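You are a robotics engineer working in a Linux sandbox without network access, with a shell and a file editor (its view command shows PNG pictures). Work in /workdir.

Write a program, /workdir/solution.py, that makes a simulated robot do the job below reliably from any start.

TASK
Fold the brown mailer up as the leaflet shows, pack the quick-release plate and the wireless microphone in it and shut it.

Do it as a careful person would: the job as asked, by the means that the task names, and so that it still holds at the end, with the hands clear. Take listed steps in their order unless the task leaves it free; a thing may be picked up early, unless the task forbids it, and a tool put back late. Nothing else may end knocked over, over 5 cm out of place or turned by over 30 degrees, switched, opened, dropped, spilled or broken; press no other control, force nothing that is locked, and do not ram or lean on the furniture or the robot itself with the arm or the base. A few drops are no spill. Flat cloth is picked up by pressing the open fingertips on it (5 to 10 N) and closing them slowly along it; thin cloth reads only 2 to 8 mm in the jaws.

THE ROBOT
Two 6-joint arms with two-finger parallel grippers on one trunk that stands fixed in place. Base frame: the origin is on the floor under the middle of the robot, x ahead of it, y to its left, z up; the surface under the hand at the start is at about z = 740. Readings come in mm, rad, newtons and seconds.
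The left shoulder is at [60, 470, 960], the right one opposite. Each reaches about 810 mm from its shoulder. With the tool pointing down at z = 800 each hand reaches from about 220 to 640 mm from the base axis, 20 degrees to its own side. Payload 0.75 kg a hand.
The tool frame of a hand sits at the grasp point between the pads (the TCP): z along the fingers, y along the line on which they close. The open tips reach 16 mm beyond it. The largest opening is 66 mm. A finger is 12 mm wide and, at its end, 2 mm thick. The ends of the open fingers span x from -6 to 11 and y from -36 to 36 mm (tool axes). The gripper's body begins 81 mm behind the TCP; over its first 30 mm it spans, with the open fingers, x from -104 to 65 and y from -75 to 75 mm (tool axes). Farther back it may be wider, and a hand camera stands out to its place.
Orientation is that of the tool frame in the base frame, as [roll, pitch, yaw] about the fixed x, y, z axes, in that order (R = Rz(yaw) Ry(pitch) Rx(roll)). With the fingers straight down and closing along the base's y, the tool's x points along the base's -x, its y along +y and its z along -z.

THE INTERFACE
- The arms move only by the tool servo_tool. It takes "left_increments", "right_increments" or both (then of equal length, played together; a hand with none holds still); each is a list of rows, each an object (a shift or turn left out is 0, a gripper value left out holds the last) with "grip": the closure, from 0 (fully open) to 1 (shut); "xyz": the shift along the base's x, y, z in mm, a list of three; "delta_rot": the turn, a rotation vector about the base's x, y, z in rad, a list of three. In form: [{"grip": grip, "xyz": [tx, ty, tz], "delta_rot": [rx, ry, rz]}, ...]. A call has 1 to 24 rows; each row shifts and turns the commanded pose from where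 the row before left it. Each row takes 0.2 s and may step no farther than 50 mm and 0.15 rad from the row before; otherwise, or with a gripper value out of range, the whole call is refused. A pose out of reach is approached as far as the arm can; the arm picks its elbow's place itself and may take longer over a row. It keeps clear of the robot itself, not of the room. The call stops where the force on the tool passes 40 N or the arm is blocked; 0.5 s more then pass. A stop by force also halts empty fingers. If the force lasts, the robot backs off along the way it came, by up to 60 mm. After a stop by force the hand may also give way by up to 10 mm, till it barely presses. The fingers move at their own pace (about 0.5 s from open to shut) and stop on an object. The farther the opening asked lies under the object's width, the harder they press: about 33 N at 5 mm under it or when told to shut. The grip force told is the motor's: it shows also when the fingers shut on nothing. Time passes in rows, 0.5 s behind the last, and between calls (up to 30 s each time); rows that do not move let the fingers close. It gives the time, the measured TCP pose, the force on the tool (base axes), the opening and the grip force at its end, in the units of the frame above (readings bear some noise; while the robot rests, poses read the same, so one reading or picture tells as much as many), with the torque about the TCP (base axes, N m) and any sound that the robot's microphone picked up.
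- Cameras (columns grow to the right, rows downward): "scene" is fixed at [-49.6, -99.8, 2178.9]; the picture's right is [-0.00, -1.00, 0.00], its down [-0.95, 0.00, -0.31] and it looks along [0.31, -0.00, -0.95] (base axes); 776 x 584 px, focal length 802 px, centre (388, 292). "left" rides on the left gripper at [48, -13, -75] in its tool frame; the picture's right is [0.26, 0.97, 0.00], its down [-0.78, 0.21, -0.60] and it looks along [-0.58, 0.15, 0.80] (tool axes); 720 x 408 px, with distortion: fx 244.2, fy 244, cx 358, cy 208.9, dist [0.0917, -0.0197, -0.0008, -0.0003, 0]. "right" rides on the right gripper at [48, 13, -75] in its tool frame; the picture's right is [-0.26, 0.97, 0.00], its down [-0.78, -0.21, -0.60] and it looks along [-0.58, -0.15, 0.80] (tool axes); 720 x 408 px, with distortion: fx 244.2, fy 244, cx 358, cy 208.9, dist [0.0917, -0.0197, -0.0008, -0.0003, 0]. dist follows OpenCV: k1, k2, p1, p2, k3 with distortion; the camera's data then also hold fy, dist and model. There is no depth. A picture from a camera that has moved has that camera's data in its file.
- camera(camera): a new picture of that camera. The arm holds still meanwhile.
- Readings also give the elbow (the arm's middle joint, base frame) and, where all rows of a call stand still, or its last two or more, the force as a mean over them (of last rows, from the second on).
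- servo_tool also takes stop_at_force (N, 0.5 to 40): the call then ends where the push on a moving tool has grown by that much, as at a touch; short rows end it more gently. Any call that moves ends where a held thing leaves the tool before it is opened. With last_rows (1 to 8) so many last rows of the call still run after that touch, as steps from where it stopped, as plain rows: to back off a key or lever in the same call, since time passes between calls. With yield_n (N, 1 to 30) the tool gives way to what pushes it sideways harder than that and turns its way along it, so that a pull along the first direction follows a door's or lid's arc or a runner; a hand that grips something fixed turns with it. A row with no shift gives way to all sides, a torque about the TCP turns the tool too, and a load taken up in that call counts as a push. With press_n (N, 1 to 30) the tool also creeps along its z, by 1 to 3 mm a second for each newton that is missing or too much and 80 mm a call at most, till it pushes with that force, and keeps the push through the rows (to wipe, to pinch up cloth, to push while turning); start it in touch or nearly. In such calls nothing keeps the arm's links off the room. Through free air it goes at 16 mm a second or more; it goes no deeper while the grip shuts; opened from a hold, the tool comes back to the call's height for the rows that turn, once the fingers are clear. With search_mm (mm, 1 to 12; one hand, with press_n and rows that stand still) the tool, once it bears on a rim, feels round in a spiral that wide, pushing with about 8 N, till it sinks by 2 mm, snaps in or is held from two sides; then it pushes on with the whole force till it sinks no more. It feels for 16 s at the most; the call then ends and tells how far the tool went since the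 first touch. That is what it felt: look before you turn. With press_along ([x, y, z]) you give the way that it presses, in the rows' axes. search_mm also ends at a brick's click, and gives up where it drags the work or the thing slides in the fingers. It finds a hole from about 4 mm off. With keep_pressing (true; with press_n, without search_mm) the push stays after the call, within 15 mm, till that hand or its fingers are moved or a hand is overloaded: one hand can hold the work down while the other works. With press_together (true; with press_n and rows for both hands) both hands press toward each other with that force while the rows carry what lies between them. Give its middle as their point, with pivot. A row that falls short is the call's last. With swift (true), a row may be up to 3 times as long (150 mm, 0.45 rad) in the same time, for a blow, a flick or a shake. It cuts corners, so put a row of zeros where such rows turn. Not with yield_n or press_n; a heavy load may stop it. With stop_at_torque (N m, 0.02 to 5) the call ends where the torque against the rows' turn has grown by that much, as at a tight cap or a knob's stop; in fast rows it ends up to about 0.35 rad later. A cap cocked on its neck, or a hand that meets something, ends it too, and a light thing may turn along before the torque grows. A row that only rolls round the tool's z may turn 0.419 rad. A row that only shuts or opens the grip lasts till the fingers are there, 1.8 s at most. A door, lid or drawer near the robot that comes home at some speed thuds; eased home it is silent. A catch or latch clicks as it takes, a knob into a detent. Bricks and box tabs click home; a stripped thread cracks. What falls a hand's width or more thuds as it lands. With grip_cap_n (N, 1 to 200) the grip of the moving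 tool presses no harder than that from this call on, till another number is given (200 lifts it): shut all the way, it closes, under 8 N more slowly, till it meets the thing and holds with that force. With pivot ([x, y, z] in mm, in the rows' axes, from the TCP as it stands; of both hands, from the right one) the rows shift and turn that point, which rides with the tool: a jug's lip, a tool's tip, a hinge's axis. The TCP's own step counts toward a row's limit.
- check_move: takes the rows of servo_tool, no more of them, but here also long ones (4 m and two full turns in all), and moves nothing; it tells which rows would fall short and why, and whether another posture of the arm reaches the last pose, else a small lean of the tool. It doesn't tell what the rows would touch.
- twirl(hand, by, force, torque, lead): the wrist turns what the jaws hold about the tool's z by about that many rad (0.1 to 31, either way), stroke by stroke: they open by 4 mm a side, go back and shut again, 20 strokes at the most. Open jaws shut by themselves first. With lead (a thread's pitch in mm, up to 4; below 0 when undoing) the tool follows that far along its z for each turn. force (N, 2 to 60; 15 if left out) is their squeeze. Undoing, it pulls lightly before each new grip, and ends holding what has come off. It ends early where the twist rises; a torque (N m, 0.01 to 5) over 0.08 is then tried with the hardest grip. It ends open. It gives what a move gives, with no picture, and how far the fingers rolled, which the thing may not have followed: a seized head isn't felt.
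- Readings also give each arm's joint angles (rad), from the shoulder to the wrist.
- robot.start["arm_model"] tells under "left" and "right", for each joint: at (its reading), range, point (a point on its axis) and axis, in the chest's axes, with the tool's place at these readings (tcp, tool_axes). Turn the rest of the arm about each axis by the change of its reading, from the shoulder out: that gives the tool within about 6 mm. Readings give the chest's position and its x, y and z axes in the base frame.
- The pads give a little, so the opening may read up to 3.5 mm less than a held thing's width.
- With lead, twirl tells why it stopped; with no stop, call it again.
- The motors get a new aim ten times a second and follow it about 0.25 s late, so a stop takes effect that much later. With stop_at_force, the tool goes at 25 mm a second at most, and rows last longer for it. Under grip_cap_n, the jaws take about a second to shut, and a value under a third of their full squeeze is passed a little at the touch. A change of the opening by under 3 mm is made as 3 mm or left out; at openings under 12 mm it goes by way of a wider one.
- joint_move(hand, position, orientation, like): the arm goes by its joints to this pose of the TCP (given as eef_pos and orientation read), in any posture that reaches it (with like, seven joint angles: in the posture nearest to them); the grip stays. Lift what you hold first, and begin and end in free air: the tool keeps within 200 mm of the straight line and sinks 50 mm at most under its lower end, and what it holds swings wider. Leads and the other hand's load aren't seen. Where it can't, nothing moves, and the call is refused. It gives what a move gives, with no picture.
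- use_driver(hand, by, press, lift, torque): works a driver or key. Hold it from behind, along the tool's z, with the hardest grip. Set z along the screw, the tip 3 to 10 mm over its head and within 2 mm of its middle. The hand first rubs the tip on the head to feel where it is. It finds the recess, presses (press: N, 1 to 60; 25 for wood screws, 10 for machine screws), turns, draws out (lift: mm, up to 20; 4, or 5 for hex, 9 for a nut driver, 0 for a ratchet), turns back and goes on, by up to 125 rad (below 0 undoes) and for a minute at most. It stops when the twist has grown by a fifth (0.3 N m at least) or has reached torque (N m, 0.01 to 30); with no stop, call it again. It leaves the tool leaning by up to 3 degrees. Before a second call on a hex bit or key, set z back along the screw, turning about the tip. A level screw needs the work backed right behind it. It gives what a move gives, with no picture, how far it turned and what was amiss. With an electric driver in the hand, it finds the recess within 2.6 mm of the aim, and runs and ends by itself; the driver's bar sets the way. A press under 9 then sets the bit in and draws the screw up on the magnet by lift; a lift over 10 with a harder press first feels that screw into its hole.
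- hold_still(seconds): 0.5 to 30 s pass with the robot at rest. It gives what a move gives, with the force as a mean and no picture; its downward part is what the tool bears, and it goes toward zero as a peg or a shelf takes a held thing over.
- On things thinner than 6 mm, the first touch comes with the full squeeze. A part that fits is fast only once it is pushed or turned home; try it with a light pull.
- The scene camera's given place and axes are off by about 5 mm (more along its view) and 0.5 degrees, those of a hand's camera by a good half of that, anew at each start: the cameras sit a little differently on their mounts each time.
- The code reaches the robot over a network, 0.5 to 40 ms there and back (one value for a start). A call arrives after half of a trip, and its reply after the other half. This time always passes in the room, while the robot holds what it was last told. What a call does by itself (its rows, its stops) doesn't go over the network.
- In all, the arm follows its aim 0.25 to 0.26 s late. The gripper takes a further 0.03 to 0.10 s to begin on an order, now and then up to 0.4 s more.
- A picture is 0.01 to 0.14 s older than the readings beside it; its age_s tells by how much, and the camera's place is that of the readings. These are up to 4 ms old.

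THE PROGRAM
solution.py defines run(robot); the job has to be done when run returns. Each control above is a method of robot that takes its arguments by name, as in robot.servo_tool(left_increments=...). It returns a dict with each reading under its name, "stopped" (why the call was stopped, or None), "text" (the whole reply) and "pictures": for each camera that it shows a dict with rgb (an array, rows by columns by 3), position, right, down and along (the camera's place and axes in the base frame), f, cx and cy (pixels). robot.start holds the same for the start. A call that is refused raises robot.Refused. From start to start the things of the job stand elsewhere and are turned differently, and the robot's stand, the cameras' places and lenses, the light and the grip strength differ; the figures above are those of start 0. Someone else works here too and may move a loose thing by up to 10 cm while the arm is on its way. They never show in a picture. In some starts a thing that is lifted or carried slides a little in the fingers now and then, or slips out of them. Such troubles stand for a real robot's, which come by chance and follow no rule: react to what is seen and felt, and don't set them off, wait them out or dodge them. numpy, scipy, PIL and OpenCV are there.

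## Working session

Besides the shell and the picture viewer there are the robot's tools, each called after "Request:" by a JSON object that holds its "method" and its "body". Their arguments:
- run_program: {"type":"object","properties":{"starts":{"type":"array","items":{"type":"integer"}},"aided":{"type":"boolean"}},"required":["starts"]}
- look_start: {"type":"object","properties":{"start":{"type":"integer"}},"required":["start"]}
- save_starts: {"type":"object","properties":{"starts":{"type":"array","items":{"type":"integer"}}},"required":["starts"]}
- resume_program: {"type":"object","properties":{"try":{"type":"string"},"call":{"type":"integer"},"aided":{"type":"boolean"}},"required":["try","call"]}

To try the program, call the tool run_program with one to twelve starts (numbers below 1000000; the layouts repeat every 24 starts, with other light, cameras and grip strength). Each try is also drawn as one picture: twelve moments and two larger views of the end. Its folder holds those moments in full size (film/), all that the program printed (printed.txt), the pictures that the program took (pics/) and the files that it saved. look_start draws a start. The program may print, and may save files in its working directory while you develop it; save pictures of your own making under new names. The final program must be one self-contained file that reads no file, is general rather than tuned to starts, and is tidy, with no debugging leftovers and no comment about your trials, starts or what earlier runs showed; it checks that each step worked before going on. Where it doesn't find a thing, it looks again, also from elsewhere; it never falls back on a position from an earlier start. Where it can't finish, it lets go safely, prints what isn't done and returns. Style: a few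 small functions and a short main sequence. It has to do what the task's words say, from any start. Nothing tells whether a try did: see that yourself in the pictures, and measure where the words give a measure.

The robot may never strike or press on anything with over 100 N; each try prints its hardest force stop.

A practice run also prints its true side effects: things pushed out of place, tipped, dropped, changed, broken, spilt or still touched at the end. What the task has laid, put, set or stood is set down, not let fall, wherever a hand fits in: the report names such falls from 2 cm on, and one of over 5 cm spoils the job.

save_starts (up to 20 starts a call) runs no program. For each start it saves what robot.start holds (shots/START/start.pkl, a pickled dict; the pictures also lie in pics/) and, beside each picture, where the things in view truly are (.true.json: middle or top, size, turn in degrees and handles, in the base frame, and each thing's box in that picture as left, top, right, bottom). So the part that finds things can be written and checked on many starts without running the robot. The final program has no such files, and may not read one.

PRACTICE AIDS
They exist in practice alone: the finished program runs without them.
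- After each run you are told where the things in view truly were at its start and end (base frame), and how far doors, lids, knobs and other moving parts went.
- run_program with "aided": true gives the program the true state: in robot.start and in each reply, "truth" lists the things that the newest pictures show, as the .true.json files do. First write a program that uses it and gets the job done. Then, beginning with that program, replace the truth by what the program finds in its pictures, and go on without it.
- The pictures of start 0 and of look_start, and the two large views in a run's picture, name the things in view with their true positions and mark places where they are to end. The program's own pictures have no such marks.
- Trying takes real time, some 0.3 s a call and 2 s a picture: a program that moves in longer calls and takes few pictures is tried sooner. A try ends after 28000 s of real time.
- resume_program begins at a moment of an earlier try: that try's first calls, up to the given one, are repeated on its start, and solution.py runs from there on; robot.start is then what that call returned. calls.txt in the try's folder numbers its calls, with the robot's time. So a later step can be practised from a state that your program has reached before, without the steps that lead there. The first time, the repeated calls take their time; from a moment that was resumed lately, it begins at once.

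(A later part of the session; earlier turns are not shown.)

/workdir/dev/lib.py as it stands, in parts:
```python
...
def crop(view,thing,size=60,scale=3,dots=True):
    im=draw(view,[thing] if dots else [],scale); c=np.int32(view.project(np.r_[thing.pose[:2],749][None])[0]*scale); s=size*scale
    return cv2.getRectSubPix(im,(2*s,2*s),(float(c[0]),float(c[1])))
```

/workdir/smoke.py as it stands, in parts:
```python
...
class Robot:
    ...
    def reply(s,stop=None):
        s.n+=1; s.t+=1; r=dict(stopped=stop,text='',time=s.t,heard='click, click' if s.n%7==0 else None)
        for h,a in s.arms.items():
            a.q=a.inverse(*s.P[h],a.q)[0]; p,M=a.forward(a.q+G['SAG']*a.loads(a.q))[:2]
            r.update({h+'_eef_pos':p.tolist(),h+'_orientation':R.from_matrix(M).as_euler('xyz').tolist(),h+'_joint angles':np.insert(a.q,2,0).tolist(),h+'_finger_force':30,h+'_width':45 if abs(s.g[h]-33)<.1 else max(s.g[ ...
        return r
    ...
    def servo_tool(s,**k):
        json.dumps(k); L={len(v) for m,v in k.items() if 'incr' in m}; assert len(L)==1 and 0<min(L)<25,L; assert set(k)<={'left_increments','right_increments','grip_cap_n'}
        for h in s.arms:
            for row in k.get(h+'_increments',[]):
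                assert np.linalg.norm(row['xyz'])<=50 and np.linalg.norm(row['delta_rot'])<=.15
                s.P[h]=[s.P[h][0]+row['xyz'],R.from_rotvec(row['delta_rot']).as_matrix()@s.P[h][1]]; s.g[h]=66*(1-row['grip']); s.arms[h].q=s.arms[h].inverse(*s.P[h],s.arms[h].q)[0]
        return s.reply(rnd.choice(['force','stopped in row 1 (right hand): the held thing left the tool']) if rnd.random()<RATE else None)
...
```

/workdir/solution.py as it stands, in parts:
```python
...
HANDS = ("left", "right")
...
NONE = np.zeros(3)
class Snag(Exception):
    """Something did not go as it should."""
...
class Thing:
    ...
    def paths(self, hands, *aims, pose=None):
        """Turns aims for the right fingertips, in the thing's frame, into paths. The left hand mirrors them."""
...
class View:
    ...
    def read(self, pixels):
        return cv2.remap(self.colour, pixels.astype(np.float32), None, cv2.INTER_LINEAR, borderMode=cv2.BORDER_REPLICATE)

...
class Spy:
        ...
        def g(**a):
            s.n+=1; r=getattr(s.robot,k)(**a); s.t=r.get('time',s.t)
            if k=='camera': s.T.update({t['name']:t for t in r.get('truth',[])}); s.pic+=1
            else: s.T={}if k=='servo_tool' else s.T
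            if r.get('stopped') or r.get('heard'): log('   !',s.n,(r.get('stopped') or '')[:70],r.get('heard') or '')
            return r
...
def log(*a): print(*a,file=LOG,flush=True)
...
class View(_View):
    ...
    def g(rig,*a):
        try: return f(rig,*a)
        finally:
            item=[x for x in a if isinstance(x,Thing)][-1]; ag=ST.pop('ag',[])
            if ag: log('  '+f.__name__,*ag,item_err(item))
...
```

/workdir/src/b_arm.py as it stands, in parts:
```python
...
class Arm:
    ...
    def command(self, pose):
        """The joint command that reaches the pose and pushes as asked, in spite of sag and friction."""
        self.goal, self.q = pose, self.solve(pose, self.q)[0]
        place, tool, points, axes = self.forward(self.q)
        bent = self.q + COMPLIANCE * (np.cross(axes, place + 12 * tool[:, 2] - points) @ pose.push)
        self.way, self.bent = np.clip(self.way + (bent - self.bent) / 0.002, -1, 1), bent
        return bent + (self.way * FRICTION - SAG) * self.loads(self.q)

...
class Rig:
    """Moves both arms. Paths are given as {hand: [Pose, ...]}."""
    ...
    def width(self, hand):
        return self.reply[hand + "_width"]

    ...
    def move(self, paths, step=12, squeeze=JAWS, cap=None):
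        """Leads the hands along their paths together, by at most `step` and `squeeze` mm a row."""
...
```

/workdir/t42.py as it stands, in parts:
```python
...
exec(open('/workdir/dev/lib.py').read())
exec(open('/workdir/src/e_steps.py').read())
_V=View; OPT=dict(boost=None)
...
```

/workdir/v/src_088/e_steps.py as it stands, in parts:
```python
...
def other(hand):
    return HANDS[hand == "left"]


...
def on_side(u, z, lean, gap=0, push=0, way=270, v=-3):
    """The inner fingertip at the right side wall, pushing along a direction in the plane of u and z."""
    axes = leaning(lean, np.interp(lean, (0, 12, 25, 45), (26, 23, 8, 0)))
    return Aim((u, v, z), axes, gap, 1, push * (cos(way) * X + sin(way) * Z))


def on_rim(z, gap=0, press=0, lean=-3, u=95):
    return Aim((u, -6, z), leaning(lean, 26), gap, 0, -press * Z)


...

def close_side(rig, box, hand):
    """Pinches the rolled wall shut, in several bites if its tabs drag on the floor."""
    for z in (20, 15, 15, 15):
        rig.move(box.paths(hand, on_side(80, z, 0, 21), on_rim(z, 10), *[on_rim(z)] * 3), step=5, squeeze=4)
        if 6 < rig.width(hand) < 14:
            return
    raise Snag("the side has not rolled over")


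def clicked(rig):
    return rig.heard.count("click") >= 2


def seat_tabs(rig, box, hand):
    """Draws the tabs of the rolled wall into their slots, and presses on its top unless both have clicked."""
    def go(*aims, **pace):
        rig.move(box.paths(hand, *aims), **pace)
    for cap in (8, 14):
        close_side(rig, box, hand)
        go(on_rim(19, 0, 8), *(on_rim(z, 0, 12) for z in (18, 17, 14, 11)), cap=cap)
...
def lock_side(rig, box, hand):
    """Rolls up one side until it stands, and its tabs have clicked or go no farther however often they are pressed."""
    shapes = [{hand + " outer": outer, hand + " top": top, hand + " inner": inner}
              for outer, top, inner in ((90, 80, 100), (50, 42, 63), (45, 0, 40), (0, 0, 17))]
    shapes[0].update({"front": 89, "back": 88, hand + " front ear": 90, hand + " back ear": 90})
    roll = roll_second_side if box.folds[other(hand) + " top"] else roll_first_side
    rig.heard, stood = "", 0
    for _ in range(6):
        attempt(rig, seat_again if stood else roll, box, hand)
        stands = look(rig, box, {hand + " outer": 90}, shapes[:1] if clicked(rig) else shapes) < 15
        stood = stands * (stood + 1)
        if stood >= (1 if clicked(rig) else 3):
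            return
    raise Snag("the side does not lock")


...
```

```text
truly, at the end (base frame, mm): brown mailer middle [405.0, 21.0, 741.0], turned -92.0 degrees; quick-release plate middle [389.0, 432.0, 748.0], turned 148.0 degrees; brown mailer inside top [409.0, 21.0, 743.0], turned -92.0 degrees; wireless microphone middle [396.0, -428.0, 749.0], turned -148.0 degrees; brown mailer left wall top middle [408.0, 116.0, 805.0], turned to 79.4 degrees (shut 90.0, open 0.0); brown mailer left outer wall middle [408.0, 120.0, 773.0], turned to 89.6 degrees (shut 90.0, open 0.0); brown mailer left lid wing middle [478.0, 129.0, 865.0], turned to 0.4 degrees (shut 90.0, open 0.0); brown mailer left inner wall middle [408.0, 113.0, 775.0], turned to 99.8 degrees (shut 90.0, open 0.0); brown mailer left back ear middle [444.0, 115.0, 773.0], turned to 89.5 degrees (shut 90.0, open 0.0); brown mailer right wall top middle [401.0, -74.0, 805.0], turned to 76.9 degrees (shut 90.0, open 0.0); brown mailer right lid wing middle [471.0, -92.0, 865.0], turned to 0.2 degrees (shut 90.0, open 0.0); brown mailer right front ear middle [365.0, -73.0, 773.0], turned to 89.5 degrees (shut 90.0, open 0.0); brown mailer right outer wall middle [401.0, -77.0, 773.0], turned to 89.7 degrees (shut 90.0, open 0.0); brown mailer right inner wall middle [401.0, -70.0, 775.0], turned to 102.3 degrees (shut 90.0, open 0.0); leaflet middle [635.0, -442.0, 873.0], turned -87.0 degrees; brown mailer front wall middle [341.0, 23.0, 773.0], turned to 86.3 degrees (shut 90.0, open 0.0)
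truly, parts that move: brown mailer right lid wing turns from 90 (shut) to 0 (open) degrees: 0 at the start, 0 to 0.3 on the way, 0.2 at the end; brown mailer right back ear turns from 90 (shut) to 0 (open) degrees: 0 at the start, -16.8 to 166.7 on the way, 89.5 at the end; brown mailer right inner wall turns from 90 (shut) to 0 (open) degrees: 0 at the start, 0 to 109.9 on the way, 102.3 at the end; brown mailer right wall top turns from 90 (shut) to 0 (open) degrees: 0 at the start, -0.2 to 90.2 on the way, 76.9 at the end; brown mailer right outer wall turns from 90 (shut) to 0 (open) degrees: 0 at the start, -0.2 to 95.5 on the way, 89.7 at the end; brown mailer left outer wall turns from 90 (shut) to 0 (open) degrees: 0 at the start, -0.2 to 91.5 on the way, 89.6 at the end; brown mailer left front ear turns from 90 (shut) to 0 (open) degrees: -0 at the start, -16.4 to 169.2 on the way, 89.5 at the end; brown mailer front wall turns from 90 (shut) to 0 (open) degrees: 0 at the start, -0.5 to 139.3 on the way, 86.3 at the end
Backing off: forced
Backing off: forced

start 316: the program ran to its end; ended at 627 s after 396 calls; force stops 0; side effects: return box left dust is still touched; return box right roll is still touched; return box right inner is still touched; picture: runs/092_start316/film.png
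truly, at the start (base frame, mm): brown mailer middle [281.0, -4.0, 741.0], turned -73.0 degrees; quick-release plate middle [632.0, 256.0, 748.0], turned 3.0 degrees; brown mailer inside top [285.0, -3.0, 743.0], turned -73.0 degrees; wireless microphone middle [381.0, -326.0, 749.0], turned -113.0 degrees; brown mailer right inner wall middle [338.0, -195.0, 741.0], turned to 0.0 degrees (shut 90.0, open 0.0); brown mailer right wall top middle [329.0, -162.0, 741.0], turned to 0.0 degrees (shut 90.0, open 0.0); brown mailer right outer wall middle [319.0, -129.0, 741.0], turned to 0.0 degrees (shut 90.0, open 0.0); brown mailer right back ear middle [404.0, -95.0, 741.0], turned to 0.0 degrees (shut 90.0, open 0.0); brown mailer right front ear middle [228.0, -148.0, 741.0], turned to -0.0 degrees (shut 90.0, open 0.0); brown mailer right lid wing middle [491.0, -57.0, 741.0], turned to 0.0 degrees (shut 90.0, open 0.0); brown mailer back wall middle [371.0, 22.0, 741.0], turned to -0.0 degrees (shut 90.0, open 0.0); brown mailer front wall middle [193.0, -31.0, 741.0], turned to 0.0 degrees (shut 90.0, open 0.0); brown mailer lid middle [458.0, 48.0, 741.0], turned to -0.0 degrees (shut 90.0, open 0.0); folded teal t-shirt middle [329.0, 1009.0, 771.0], turned -89.0 degrees; folded teal t-shirt middle [320.0, 1012.0, 750.0], turned -91.0 degrees; brown mailer tuck flap middle [542.0, 74.0, 741.0], turned to -0.0 degrees (shut 90.0, open 0.0)
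truly, at the end (base frame, mm): brown mailer middle [307.0, -272.0, 810.0], turned -12.0 degrees; quick-release plate middle [394.0, 425.0, 748.0], turned -33.0 degrees; brown mailer inside top [308.0, -268.0, 811.0], turned -12.0 degrees; wireless microphone middle [399.0, -430.0, 749.0], turned -147.0 degrees; brown mailer right inner wall middle [385.0, -276.0, 921.0], turned to 117.0 degrees (shut 90.0, open 0.0); brown mailer right wall top middle [413.0, -285.0, 917.0], turned to -16.3 degrees (shut 90.0, open 0.0); brown mailer right outer wall middle [402.0, -288.0, 884.0], turned to 49.6 degrees (shut 90.0, open 0.0); brown mailer right front ear middle [365.0, -323.0, 894.0], turned to 86.0 degrees (shut 90.0, open 0.0); brown mailer right back ear middle [393.0, -229.0, 880.0], turned to 84.5 degrees (shut 90.0, open 0.0); brown mailer right lid wing middle [398.0, -146.0, 932.0], turned to 0.4 degrees (shut 90.0, open 0.0); brown mailer front wall middle [276.0, -332.0, 848.0], turned to 71.2 degrees (shut 90.0, open 0.0); brown mailer back wall middle [319.0, -192.0, 821.0], turned to 59.4 degrees (shut 90.0, open 0.0); brown mailer lid middle [301.0, -126.0, 882.0], turned to -0.1 degrees (shut 90.0, open 0.0); brown mailer left front ear middle [195.0, -287.0, 807.0], turned to 84.9 degrees (shut 90.0, open 0.0); brown mailer tuck flap middle [285.0, -63.0, 941.0], turned to -0.0 degrees (shut 90.0, open 0.0); brown mailer left back ear middle [216.0, -191.0, 789.0], turned to 69.8 degrees (shut 90.0, open 0.0)
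truly, parts that move: brown mailer right inner wall turns from 90 (shut) to 0 (open) degrees: 0 at the start, 0 to 117 on the way, 117 at the end; brown mailer right wall top turns from 90 (shut) to 0 (open) degrees: 0 at the start, -16.3 to 98.1 on the way, -16.3 at the end; brown mailer right outer wall turns from 90 (shut) to 0 (open) degrees: 0 at the start, -0.1 to 97.2 on the way, 49.6 at the end; brown mailer right back ear turns from 90 (shut) to 0 (open) degrees: 0 at the start, -16.9 to 166.1 on the way, 84.5 at the end; brown mailer right front ear turns from 90 (shut) to 0 (open) degrees: -0 at the start, -16.9 to 169.9 on the way, 86 at the end; brown mailer right lid wing turns from 90 (shut) to 0 (open) degrees: 0 at the start, 0 to 0.5 on the way, 0.4 at the end; brown mailer back wall turns from 90 (shut) to 0 (open) degrees: -0 at the start, -0.5 to 138.6 on the way, 59.4 at the end; brown mailer front wall turns from 90 (shut) to 0 (open) degrees: 0 at the start, -0.3 to 140 on the way, 71.2 at the end
Backing off: forced
FAIL lockR stopped (right hand): the arm was blocked; the commanded pose is now the measure
```

```bash
cd /workdir && cp v/final_088.py solution.py; python3 - <<'E'
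import glob,re
for d in sorted(glob.glob('runs/092_start*')):
    L=open(d+'/log.txt').read().split('# lockR')[1].split('SNAG')[0].splitlines()
    out=[];F=[]
    for l in L:
        m=re.match(r'\s+F l(\d+)\S* r(\d+)',l)
        if m: F.append(m.groups())
        elif l.startswith('    .'):
            w=l.split()[2]
            if w in('clamp_ears','roll_over','close_side') and F: out.append(w[0]+F[-1][0]+'/'+F[-1][1])
            F=[]
    print(d[-3:],' '.join(out))
E
sed -n '/# lockR/,/SNAG/p' runs/092_start502/log.txt | tail -24 | cut -c1-120
```

```text
311 c15/6 c20/6 r21/9 r20/12 r19/11 r19/12 r20/6 c19/14 c18/13 c7/12
313 c16/8 c19/8 r20/11 r19/14 r19/11 r18/12 r19/5 c18/21 c18/8 c12/9
316 c15/6 c17/7 r19/10 r18/14 r17/11 r17/13 r18/6 c3/11 c2/12 c8/12
482 c16/6 c19/7 r19/11 r18/12 r19/10 r19/13 r19/8 c19/18 c18/12 c7/10
483 c15/7 c20/7 r18/10 r19/14 r20/12 r19/12 r20/6 c20/19 c20/12 c7/12
487 c17/6 c21/7 r22/12 r22/13 r20/11 r20/13 r19/8 c21/17 c19/9 c13/9
491 c16/5 c18/6 r20/9 r20/11 r19/11 r18/12 r19/7 c18/17 c19/9 c7/10
492 c14/7 c20/7 r19/11 r20/13 r18/11 r18/12 r17/7 c2/1
493 c14/7 c23/6 r21/10 r20/13 r19/12 r20/12 r19/9 c3/14 c2/13 c13/11
496 c17/7 c20/8 r22/10 r18/11 r17/11 r17/12 r18/8 c19/17 c17/9 c6/9
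498 c17/7 c19/7 r20/9 r20/12 r18/10 r19/11 r19/7 c18/10 c19/11 c8/12
502 c14/7 c19/7 r19/10 r18/15 r18/12 r18/10 r19/5 c2/11 c1/15 c8/13
      F l9[-7,5,3] r8[-4,-4,5]
      F l14[3,0,14] r7[-3,-3,5]
    . 408 clamp_ears l[-2,-1,2] 
      F l19[-2,2,19] r7[-3,-5,4]
    . 409 clamp_ears l[0,1,0]w5.5 
      F l19[-1,0,18] r10[-7,-5,4]
    . 410 roll_over r[-1,0,-2] 
      F l18[0,1,18] r15[-10,-10,5]
    . 411 roll_over r[-2,0,-3] 
      F l18[0,1,18] r12[9,7,-2]
    . 412 roll_over r[-1,2,1] 
      F l18[-1,0,18] r10[-2,-8,5]
    . 413 roll_over r[-11,15,-3] 
      F l19[0,0,19] r5[-2,1,5]
    . 414 roll_over r[-1,2,-1]w34.4 
   ! 415 stopped in row 3 (right hand): the held thing left the tool; the comma 
      F l2[1,0,1] r11[4,8,-6]
    . 416 close_side r[0,1,1] 
      F l1[0,0,0] r15[-7,-12,6]
    . 417 close_side r[2,3,2]w8.9 
   forced right eased w8.9
      F l8[-2,3,-7] r13[-6,-11,5]
    . 418 close_side l[9,-7,23] 
  SNAG roll_first_side forced
```

```bash
cd /workdir && for s in 492 316; do echo == $s; sed -n '/# lockR/,$p' runs/092_start$s/log.txt | sed -n '/clamp_ears/,$p' | awk '/^      F/{f=$2" "$3;next}{print substr($0,1,135), (/^    \./?f:"")}' | sed -n 6,34p; done
```

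```text
== 492
    . 375 roll_over r[-8,14,-3]  l18[-2,2,18] r12[-3,-10,6]
    . 376 roll_over r[0,2,-1]w34.3  l17[-1,1,17] r7[-4,-2,6]
   ! 377 stopped in row 3 (right hand): the held thing left the tool; the comma  
   ! 378 stopped (right hand): the held thing left the tool; the commanded pose  
    . 378 close_side r[0,0,0]  l2[1,0,2] r1[0,0,-1]
  SNAG roll_first_side stopped (right hand): the held thing left the tool; the commanded pose is now the measured 
    . 379 withdraw r[3,7,10]  l1[1,0,1] r6[0,0,-6]
    . 381 withdraw l[3,-2,8]  l13[10,-6,-7] r10[9,5,0]
  look 0.25 0.49 0.46 0.47 at (401 9 -88.4)  err [0.7 0.4 -0.1] F66 lfe87 lbe84 lt1 li17 rfe87 rbe83 ro54 rt52(42) ri48(58) 
    . 396 clamp_ears l[-1,0,2]  l16[-2,3,15] r5[4,1,-3]
    . 397 clamp_ears l[0,2,0]w6.7  l24[-8,8,22] r4[3,1,-3]
    . 401 roll_again r[-1,2,0]w34.3  l18[-2,2,18] r5[-1,1,5]
    . 402 close_side r[0,3,2]w8.4  l18[-1,2,18] r8[-3,-6,4]
    . 403 seat_tabs r[-3,2,7]w8.6  l16[-1,0,16] r24[-7,-6,22]
    . 404 seat_tabs r[-3,2,4]w8.4  l18[-1,1,18] r16[6,15,0]
    . 405 close_side r[4,2,6]w8.4  l18[-1,1,18] r14[-3,-9,10]
    . 406 seat_tabs r[4,2,14]w8.6  l17[-2,0,17] r25[0,-1,25]
    . 407 seat_tabs r[4,2,11]w8.2  l17[-1,0,17] r14[6,10,8]
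    . 408 seat_tabs r[1,-2,-1]  l16[0,0,16] r6[0,-2,-6]
    . 410 seat_tabs r[1,-1,0]  l17[-1,0,17] r7[1,0,-7]
    . 411 free_ears l[0,0,-1]  l13[9,-6,-7] r8[2,0,-8]
  look 0.36 0.51 0.47 0.46 at (399 12 -89.5)  err [0.8 0.3 -0.1] F72 L-1 lfe87 lbe84 lo1 lt1 li17 rfe87 rbe84 rw-1 ro54 rt50(42) ri59(6 
    . 427 clamp_ears l[0,0,1]  l14[-1,1,14] r6[4,2,-3]
    . 428 clamp_ears l[2,1,1]  l20[-4,3,19] r5[4,2,-3]
    . 432 roll_again r[1,4,1]w34.6  l18[-1,1,18] r7[1,4,5]
    . 433 close_side r[-1,6,1]w8.9  l17[0,0,17] r4[-3,-2,2]
    . 434 seat_tabs r[-3,5,3]w9.6  l17[1,0,17] r16[-1,3,16]
    . 435 seat_tabs r[-5,3,-1]w8.4  l18[0,-2,18] r22[9,20,0]
    . 436 close_side r[2,3,2]w8.6  l17[0,-1,17] r10[-3,-9,4]
== 316
    . 376 roll_over r[-11,15,-3]  l17[-1,1,17] r13[-4,-11,5]
    . 377 roll_over r[-1,2,0]w34.5  l18[-1,1,18] r6[-2,2,6]
   ! 378 stopped in row 3 (right hand): the held thing left the tool; the comma  
    . 379 close_side r[-1,3,2]  l3[-2,1,2] r11[4,9,-5]
    . 380 close_side r[1,3,2]w8.4  l2[0,-1,1] r12[-4,-10,5]
   forced right eased w8.4 
    . 381 close_side l[8,-7,24]  l8[-4,3,-7] r12[-4,-10,4]
  SNAG roll_first_side forced 
    . 382 withdraw r[1,-1,-2]  l7[-2,3,-6] r8[0,-4,-8]
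    . 384 withdraw l[10,-6,25]  l11[9,-5,-5] r9[7,4,-4]
   ! 395 stopped (right hand): the arm was blocked; the commanded pose is now t  
  look at (341 -190 23.7) tilt38 err [59.0 187.6 -114.2] F72(66) B63(57) L-1 T-0(4) lfe85 lbe70(83) rfe83 rbe83 ro35(-0) rt39(0) ri61(2 
FAIL lockR stopped (right hand): the arm was blocked; the commanded pose is now the measured one 
F71 B59 lfe85 lbe70 rfe86 rbe84 ro50 rt-16 ri117 
```

```bash
cd /workdir && for r in 085 092; do echo == $r; for f in runs/${r}_start*/log.txt; do awk '/^#/{step=$2} /left the tool/{p=$0;want=1;next} want&&/^    \./{print step,$3;want=0}' $f; done | sort | uniq -c; done
for s in 482 483 496; do echo == $s; sed -n '/# lockR/,$p' runs/092_start$s/log.txt | grep -v "^      F" | grep "forced\|look\|SNAG\|roll_again\|stopped\|withdraw\|^#" | cut -c1-150 | head -22; done; grep -h "forced" runs/092_start*/log.txt | grep -v SNAG | sort | uniq -c | head -0; sed -n '/^37[0-9]\|^38[0-9]\|^39[0-9]/p' runs/090_start309/calls.txt | head -0; python3 - <<'E'
import glob
for d in sorted(glob.glob('runs/08[67]_start*')+glob.glob('runs/09[01]_start*')):
    L=[l.split() for l in open(d+'/calls.txt') if l[0].isdigit()]
    t=[float(l[1]) for l in L]; s=''.join(l[3][0] for l in L)
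    q=[(L[i][0],round(t[i]-t[i-1],1)) for i in range(1,len(s)-1) if s[i-1:i+2]=='sjs' and t[i]-t[i-1]<1.0]
    if q: print(d[5:],q,end='; ')
E
```

```text
== 085
     10 shut lead_tuck
== 092
      2 lockL close_side
      4 lockR close_side
      3 lockR roll_again
      1 lockR withdraw
== 482
# lockR call 358 t 550.1
   forced right eased w8.4
  SNAG roll_first_side forced
    . 381 withdraw r[3,-2,-1]w63.5 
    . 383 withdraw l[-1,0,-1] 
  look 0.15 0.12 0.15 0.17 0.13 0.36 0.36 0.17 at (299 -274 -108.8)  err [128.1 28.2 22.6] F80(71) B86(62) L23(-4) T-6(-14) lfe86 lbe65(79) lo1 lt1 li
   ! 430 stopped in row 5 (right hand): the force on the tool passed its limit  
    . 430 roll_again r[0,0,0] 
  SNAG roll_first_side stopped in row 5 (right hand): the force on the tool passed its limit at 40 N (the reading
    . 431 withdraw r[2,0,3] 
    . 433 withdraw l[4,-4,20] 
  look 0.11 0.13 0.13 0.17 0.16 0.23 0.20 0.19 at (285 -205 -110.5)  err [2.6 1.6 -0.0] F72 B72(66) L33(-12) T1(-13) lfe86 lbe65(71) lw1 lt-1 li13(23)
== 483
# lockR call 414 t 617.8
   forced right eased w8.6
  SNAG roll_first_side forced
    . 437 withdraw r[0,0,2] 
    . 439 withdraw l[0,1,-2] 
  look 0.26 0.47 0.40 0.40 at (408 6 -90.6)  err [0.4 1.4 -0.1] F72 L-1 lfe81 lbe74 lt1 li18 rfe87 rbe83 ro55 rt48(42) ri60(64)
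    . 459 roll_again r[-1,0,-2] 
  look 0.27 0.46 0.40 0.39 at (406 10 -92.0)  err [0.4 1.2 -0.0] F72 L-1 lfe87 lbe82 lt1 li17(13) rfe87 rbe84 rw-1 ro54 rt47(42) ri62
    . 490 roll_again r[0,1,0] 
  look 0.27 0.47 0.42 0.41 at (404 15 -93.2)  err [-0.1 1.3 0.1] F72 L-1 lfe87 lbe85 lo1 lt1 li17(13) rfe86 rbe84 rw-2 ro54 rt45 ri65
    . 521 roll_again r[0,3,0] 
  look 0.26 0.46 0.43 0.42 at (400 20 -94.9)  err [0.4 1.2 0.1] F72 L-1 lfe87 lbe85 lo1 lt1 li17 rfe86 rbe84 rw-1 ro54 rt44 ri65
   ! 552 stopped in row 5 (right hand): the force on the tool passed its limit  
    . 552 roll_again r[0,0,0]w39.8 
  SNAG roll_first_side stopped in row 5 (right hand): the force on the tool passed its limit at 40 N (the reading
    . 553 withdraw r[2,4,13] 
    . 555 withdraw l[4,-1,5] 
  look 0.18 0.43 0.44 0.43 at (404 33 -97.4)  err [0.3 0.8 0.4] F56 B66 lfe87 lbe85 lw-1 lt1 li17(11) rfe86(90) rbe83 rw-1 ro54 rt24(42) ri72(55)
    . 575 roll_again r[1,10,32]w36.0 
   ! 577 stopped in row 9 (right hand): the force on the tool passed its limit  
  SNAG roll_first_side stopped in row 9 (right hand): the force on the tool passed its limit at 41 N (the reading
    . 578 withdraw r[2,5,14] 
== 496
# lockR call 376 t 581.5
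   forced right eased w8.8
  SNAG roll_first_side forced
    . 399 withdraw r[-2,1,2] 
    . 401 withdraw l[-1,0,-1] 
  look 0.41 0.28 0.27 0.28 at (393 3 -88.2)  err [-0.3 0.1 -0.2] F83 B83 lfe77 lbe74 lt1 li17 rfe90 rbe90 ro90 rt76 ri103(98)
  look 0.44 at (390 3 -88.2)  err [0.1 0.4 -0.3] F87 B87 lfe77 lbe74 lt1 li17 rfe90 rbe90 ro90 rt80 ri99
# lockL call 435 t 743.7
   forced left eased w5.3
  SNAG roll_second_side forced
    . 454 withdraw l[0,-2,0] 
    . 456 withdraw r[-1,0,0] 
  look 0.37 0.40 0.48 0.49 at (392 4 -88.4)  err [0.4 0.4 -0.2] F88 B87 lfe86 lbe74 lo5 lt4(0) li32(38) rfe90 rbe90 ro90 rt81 ri98(90)
  SNAG roll_second_side the side has not rolled over
    . 488 withdraw l[0,-2,0] 
    . 490 withdraw r[-2,-1,-2] 
  look 0.36 0.39 0.46 0.48 at (392 3 -88.0)  err [0.3 0.4 -0.3] F88 B88 lfe86 lbe74 lo5 lt4(0) li33 rfe90 rbe90 ro90 rt82 ri98(86)
  SNAG roll_second_side the side has not rolled over
    . 522 withdraw l[0,-2,1] 
    . 524 withdraw r[-3,-1,-3] 
  look 0.37 0.40 0.47 0.48 at (391 1 -87.5)  err [0.5 0.5 -0.4] F88 B88 lfe86 lbe75 lo5 lt4(0) li33 rfe90 rbe90 ro90 rt82 ri97(85)
  SNAG roll_second_side the side has not rolled over
086_start212 [('547', 0.9)]; 090_start312 [('545', 0.9)]; 
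```

```bash
cd /workdir && sed -n '/# lockL/,$p' runs/092_start496/log.txt | awk '/^      F/{f=$2" "$3;next}{print substr($0,1,135), (/^    \./?f:"")}' | head -16; echo; sed -n '/# lockL/,$p' runs/092_start487/log.txt | awk '/^      F/{f=$2" "$3;next}{print substr($0,1,135), (/^    \./?f:"")}' | head -13; grep -h "raise_side l\|raise_side r" runs/092_start*/log.txt | awk '{print $4}' | tr '\n' ' '; ls runs/092_start496/pics/*.png | sed 's/.*\///' | tail -32 | tr '\n' ' '; python3 - <<'E'
from PIL import Image,ImageDraw
import glob
ps=sorted(glob.glob('runs/092_start496/pics/*.png'))
L=[ps[-35],ps[-34],ps[-30],ps[-29]]
sh=Image.new('RGB',(1200,680))
for n,p in enumerate(L):
    im=Image.open(p).resize((600,340),Image.LANCZOS)
    ImageDraw.Draw(im).text((3,3),p[-14:],fill=(255,0,0))
    sh.paste(im,(n%2*600,n//2*340))
sh.save('/tmp/two.png')
E
```

```text
# lockL call 435 t 743.7 
    . 438 straddle r[-3,-1,-3]  l4[4,-2,-1] r4[1,2,4]
    . 439 pinch r[-2,-1,-4]w8.4  l5[4,-2,-3] r6[0,-1,6]
    . 440 roll_second_side r[-2,-1,-2]w8.4  l5[4,-3,-2] r15[3,6,13]
    . 443 raise_side l[-1,2,-2]  l12[-9,4,7] r15[4,5,14]
    . 445 raise_side l[-4,-1,-5]  l11[-7,7,3] r13[3,3,12]
    . 446 roll_over l[-1,0,0]  l11[-8,6,5] r14[3,3,14]
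    . 447 roll_over l[-3,-3,-2]  l11[-8,7,4] r13[2,2,13]
    . 448 roll_over l[-2,-3,-1]  l14[8,-10,-4] r13[2,1,12]
    . 449 roll_over l[-13,-16,-7]  l7[-3,6,2] r13[2,2,12]
    . 450 roll_over l[0,-1,-2]  l4[-1,1,4] r14[2,0,14]
    . 451 close_side l[0,0,0]  l14[6,-11,-6] r13[2,1,13]
    . 452 close_side l[0,0,-1]  l13[-6,12,3] r13[1,0,13]
   forced left eased w5.3 
    . 453 close_side r[-1,1,-1]w8.4  l12[-5,10,3] r8[-1,-2,-8]
  SNAG roll_second_side forced 

# lockL call 424 t 692.0 
    . 427 straddle r[-1,-3,-3]  l7[5,-3,-3] r5[1,0,5]
    . 428 pinch r[-1,-2,-4]w8.2  l6[5,-2,-3] r7[0,0,7]
    . 429 roll_second_side r[-1,-2,-2]w8.2  l6[4,-2,-3] r17[4,6,16]
    . 432 raise_side l[-3,1,-2]  l10[-7,3,7] r16[3,5,15]
    . 434 raise_side l[-2,0,-3]  l13[-8,9,5] r15[3,3,14]
    . 435 roll_over l[1,0,0]  l11[-8,5,6] r14[3,3,14]
    . 436 roll_over l[-2,0,-2]  l15[-10,10,5] r14[2,2,14]
    . 437 roll_over l[0,-2,3]  l12[8,-8,-2] r13[1,1,13]
    . 438 roll_over l[-9,-15,-2]  l12[-4,10,5] r15[2,2,15]
    . 439 roll_over l[0,-1,2]  l6[-2,2,5] r15[2,0,15]
    . 440 close_side l[1,-2,2]w22.8  l14[7,-10,-6] r15[0,-2,14]
    . 441 close_side l[4,0,4]w8.8  l16[-4,13,7] r14[0,-2,14]
r[-1,-3,-3] r[-1,1,-2] l[-1,3,-2] l[-1,0,-3] r[0,-3,-2] r[0,1,-2] l[1,4,-1] l[0,1,-2] r[-1,-4,-2] r[-1,1,-3] r[-1,-2,-2] r[-2,1,-2] r[-1,-3,-2] r[-1,1,-3] r[-2,-6,-2] r[0,1,-1] l[-3,1,-2] l[-2,0,-3] r[-1,-4,-2] r[-1,2,-2] l[-1,1,-2] l[0,0,-4] r[0,-3,-2] r[-1,1,-1] r[-1,-2,-2] r[-1,0,-2] l[-1,1,-2] l[-2,-1,-4] r[-1,-2,-2] r[-2,1,-2] l[-1,2,-2] l[-4,-1,-5] l[-1,1,-1] l[-4,-1,-6] l[-2,1,0] l[-4,-1,-4] l[-2,0,-1] l[-4,-1,-6] l[-1,2,-1] l[-4,-2,-5] l[-2,1,-1] l[-4,-2,-5] r[0,-4,-3] r[-2,2,-1] l[-2,1,-2] l[-2,-1,-3] r[-1,-1,-3] r[-2,0,-3] l[-2,0,-2] l[-1,0,-3] 479_scene.png 504_left.png 506_left.png 509_right.png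 511_right.png 513_scene.png 539_left.png 541_left.png 544_right.png 546_right.png 548_scene.png 574_left.png 576_left.png 579_right.png 581_right.png 583_scene.png 609_left.png 611_left.png 614_right.png 616_right.png 618_scene.png 644_left.png 646_left.png 649_right.png 651_right.png 653_scene.png 679_left.png 681_left.png 684_right.png 686_right.png 688_scene.png 689_scene.png 
```

View /tmp/two.png

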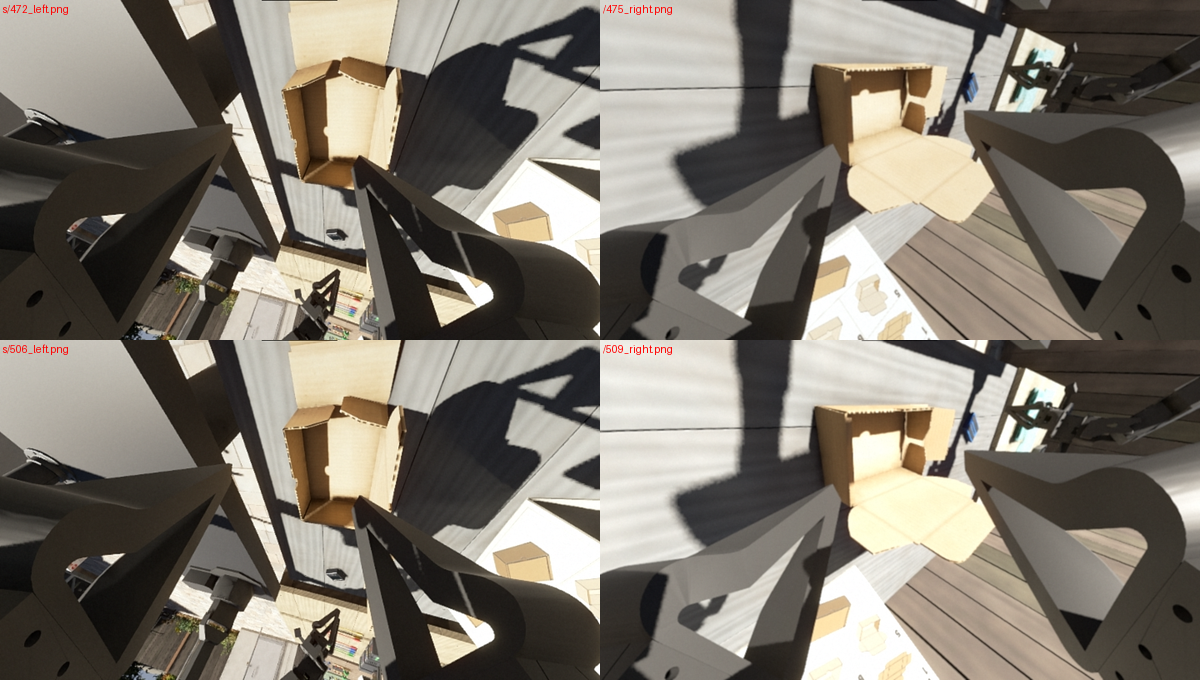

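```bash
cd /workdir && python3 - <<'E'
from PIL import Image,ImageDraw
d='runs/092_start496/pics/'
sh=Image.new('RGB',(1200,680))
for n,p in enumerate(['470_left','504_left','479_scene','513_scene']):
    im=Image.open(d+p+'.png')
    if 'scene' in p: im=im.crop((200,180,500,350))
    im=im.resize((600,340),Image.LANCZOS)
    ImageDraw.Draw(im).text((3,3),p,fill=(255,0,0))
    sh.paste(im,(n%2*600,n//2*340))
sh.save('/tmp/two.png')
E
sed -n '/# inner/,/# lockR/p' runs/092_start496/log.txt | grep look | cut -c1-150; grep "look" runs/092_start496/log.txt | tail -8 | cut -c1-150
```

```text
  look 0.43 at (393 2 -90.0)  err [1.0 0.6 0.1] F66 lfe86 lbe84 lt1 li17 rfe85 rbe85 rt1 ri18
  look 0.41 0.28 0.27 0.28 at (393 3 -88.2)  err [-0.3 0.1 -0.2] F83 B83 lfe77 lbe74 lt1 li17 rfe90 rbe90 ro90 rt76 ri103(98)
  look 0.44 at (390 3 -88.2)  err [0.1 0.4 -0.3] F87 B87 lfe77 lbe74 lt1 li17 rfe90 rbe90 ro90 rt80 ri99
  look 0.37 0.40 0.48 0.49 at (392 4 -88.4)  err [0.4 0.4 -0.2] F88 B87 lfe86 lbe74 lo5 lt4(0) li32(38) rfe90 rbe90 ro90 rt81 ri98(90)
  look 0.36 0.39 0.46 0.48 at (392 3 -88.0)  err [0.3 0.4 -0.3] F88 B88 lfe86 lbe74 lo5 lt4(0) li33 rfe90 rbe90 ro90 rt82 ri98(86)
  look 0.37 0.40 0.47 0.48 at (391 1 -87.5)  err [0.5 0.5 -0.4] F88 B88 lfe86 lbe75 lo5 lt4(0) li33 rfe90 rbe90 ro90 rt82 ri97(85)
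  look 0.38 0.41 0.48 0.50 at (391 10 -88.2)  err [0.8 0.6 -0.1] F88 B88 lfe86 lbe75 lo6 lt4(0) li34 rfe90 ro90 rt82 ri97(89)
  look 0.38 0.40 0.47 0.49 at (390 9 -87.9)  err [1.1 1.0 -0.2] F89 B88 lfe86 lbe75 lo6 lt4(0) li34 rfe90 ro90 rt83 ri96(88)
  look 0.40 0.41 0.49 0.50 at (392 18 -88.6)  err [1.0 0.2 -0.2] F89 B88 lfe86 lbe75 lo6 lt4(0) li34 rfe90 ro90 rt83 ri96
```

View /tmp/two.png

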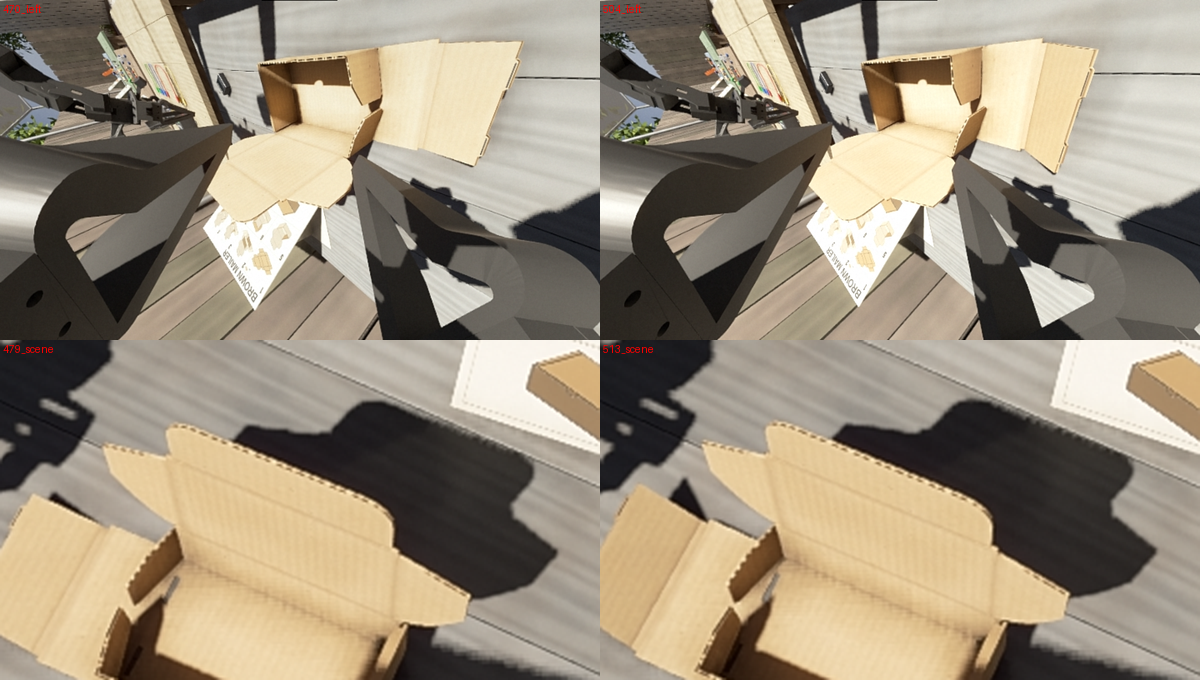

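```bash
cd /workdir && export OMP_NUM_THREADS=1 OPENBLAS_NUM_THREADS=1 && cp v/src_088/b_arm.py src/b_arm.py && python3 - <<'E'
p='src/e_steps.py'; s=open(p).read()
a=s[s.index('def close_side('):s.index('def clicked(')]
b='''def close_side(rig, box, hand):
    """Pinches the rolled wall shut, in several bites if its tabs drag on the floor or a bite is stopped.

    The jaws stay round the wall meanwhile, as it would spring open and catch on them.
    """
    hold = {helper: [rig.arms[helper].goal] for helper in rig.working - {hand}}
    for z in (20, 15, 15, 15):
        try:
            rig.move(box.paths(hand, on_side(80, z, 0, 21), on_rim(z, 10), *[on_rim(z)] * 3), step=5, squeeze=4)
        except Snag as snag:
            print("Taking hold again:", snag)
            rig.move(hold)
        else:
            if 6 < rig.width(hand) < 14:
                return
    raise Snag("the side has not rolled over")


'''
open(p,'w').write(s.replace(a,b))
E
cat > dev/var.py <<'E'
FORCED=set()
_close_side=close_side
def close_side(rig,box,hand):
    if hand not in FORCED: FORCED.add(hand); ST['arm']=hand
    return _close_side(rig,box,hand)
_play=Rig.play
def play(s,rows,options):
    hand=ST.pop('arm',None)
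    if hand:
        helper=other(hand); a=s.arms[helper]; g=a.goal; mode=(int(abs(s.robot.start['left_eef_pos'][0])*10)+(hand=='left'))%3
        log('   provoke',hand,mode)
        if mode: rows=dict(rows); rows[helper]=[(a.command(g._replace(push=g.push-(k>=2+mode)*(46+g.push[2])*Z)),g.gap) for k in range(len(rows[hand]))]
        else: options=dict(options,stop_at_force=5)
    try: return _play(s,rows,options)
    finally:
        if ST['step'].startswith('lock'):
            log('      F',*[f"{h[0]}{np.linalg.norm(s.reply.get(h+'_ft_force',NONE)):.0f}{np.round(s.reply.get(h+'_ft_force',NONE)).astype(int).tolist()}".replace(' ','') for h in HANDS])
Rig.play=play
E
VAR=dev/var.py FB=False sh mk.sh lockL && grep -c "for _ in range(6):" solution.py && sed -i 's/for _ in range(6):/for _ in range(2):/' solution.py && sed "s/'grip_cap_n'}/'grip_cap_n','stop_at_force'}/" smoke.py > /tmp/smoke2.py && python3 /tmp/smoke2.py 0 1 | tail -3; grep provoke /tmp/smoke/log.txt; python3 /tmp/smoke2.py 0.04 3 | tail -4 | cut -c1-100
```

```text
1
   ! 426  click, click
END call 427 t 322
calls 322
   provoke right 1
   provoke left 2
END call 472 t 351
Backing off: force
Backing off: force
calls 351
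```

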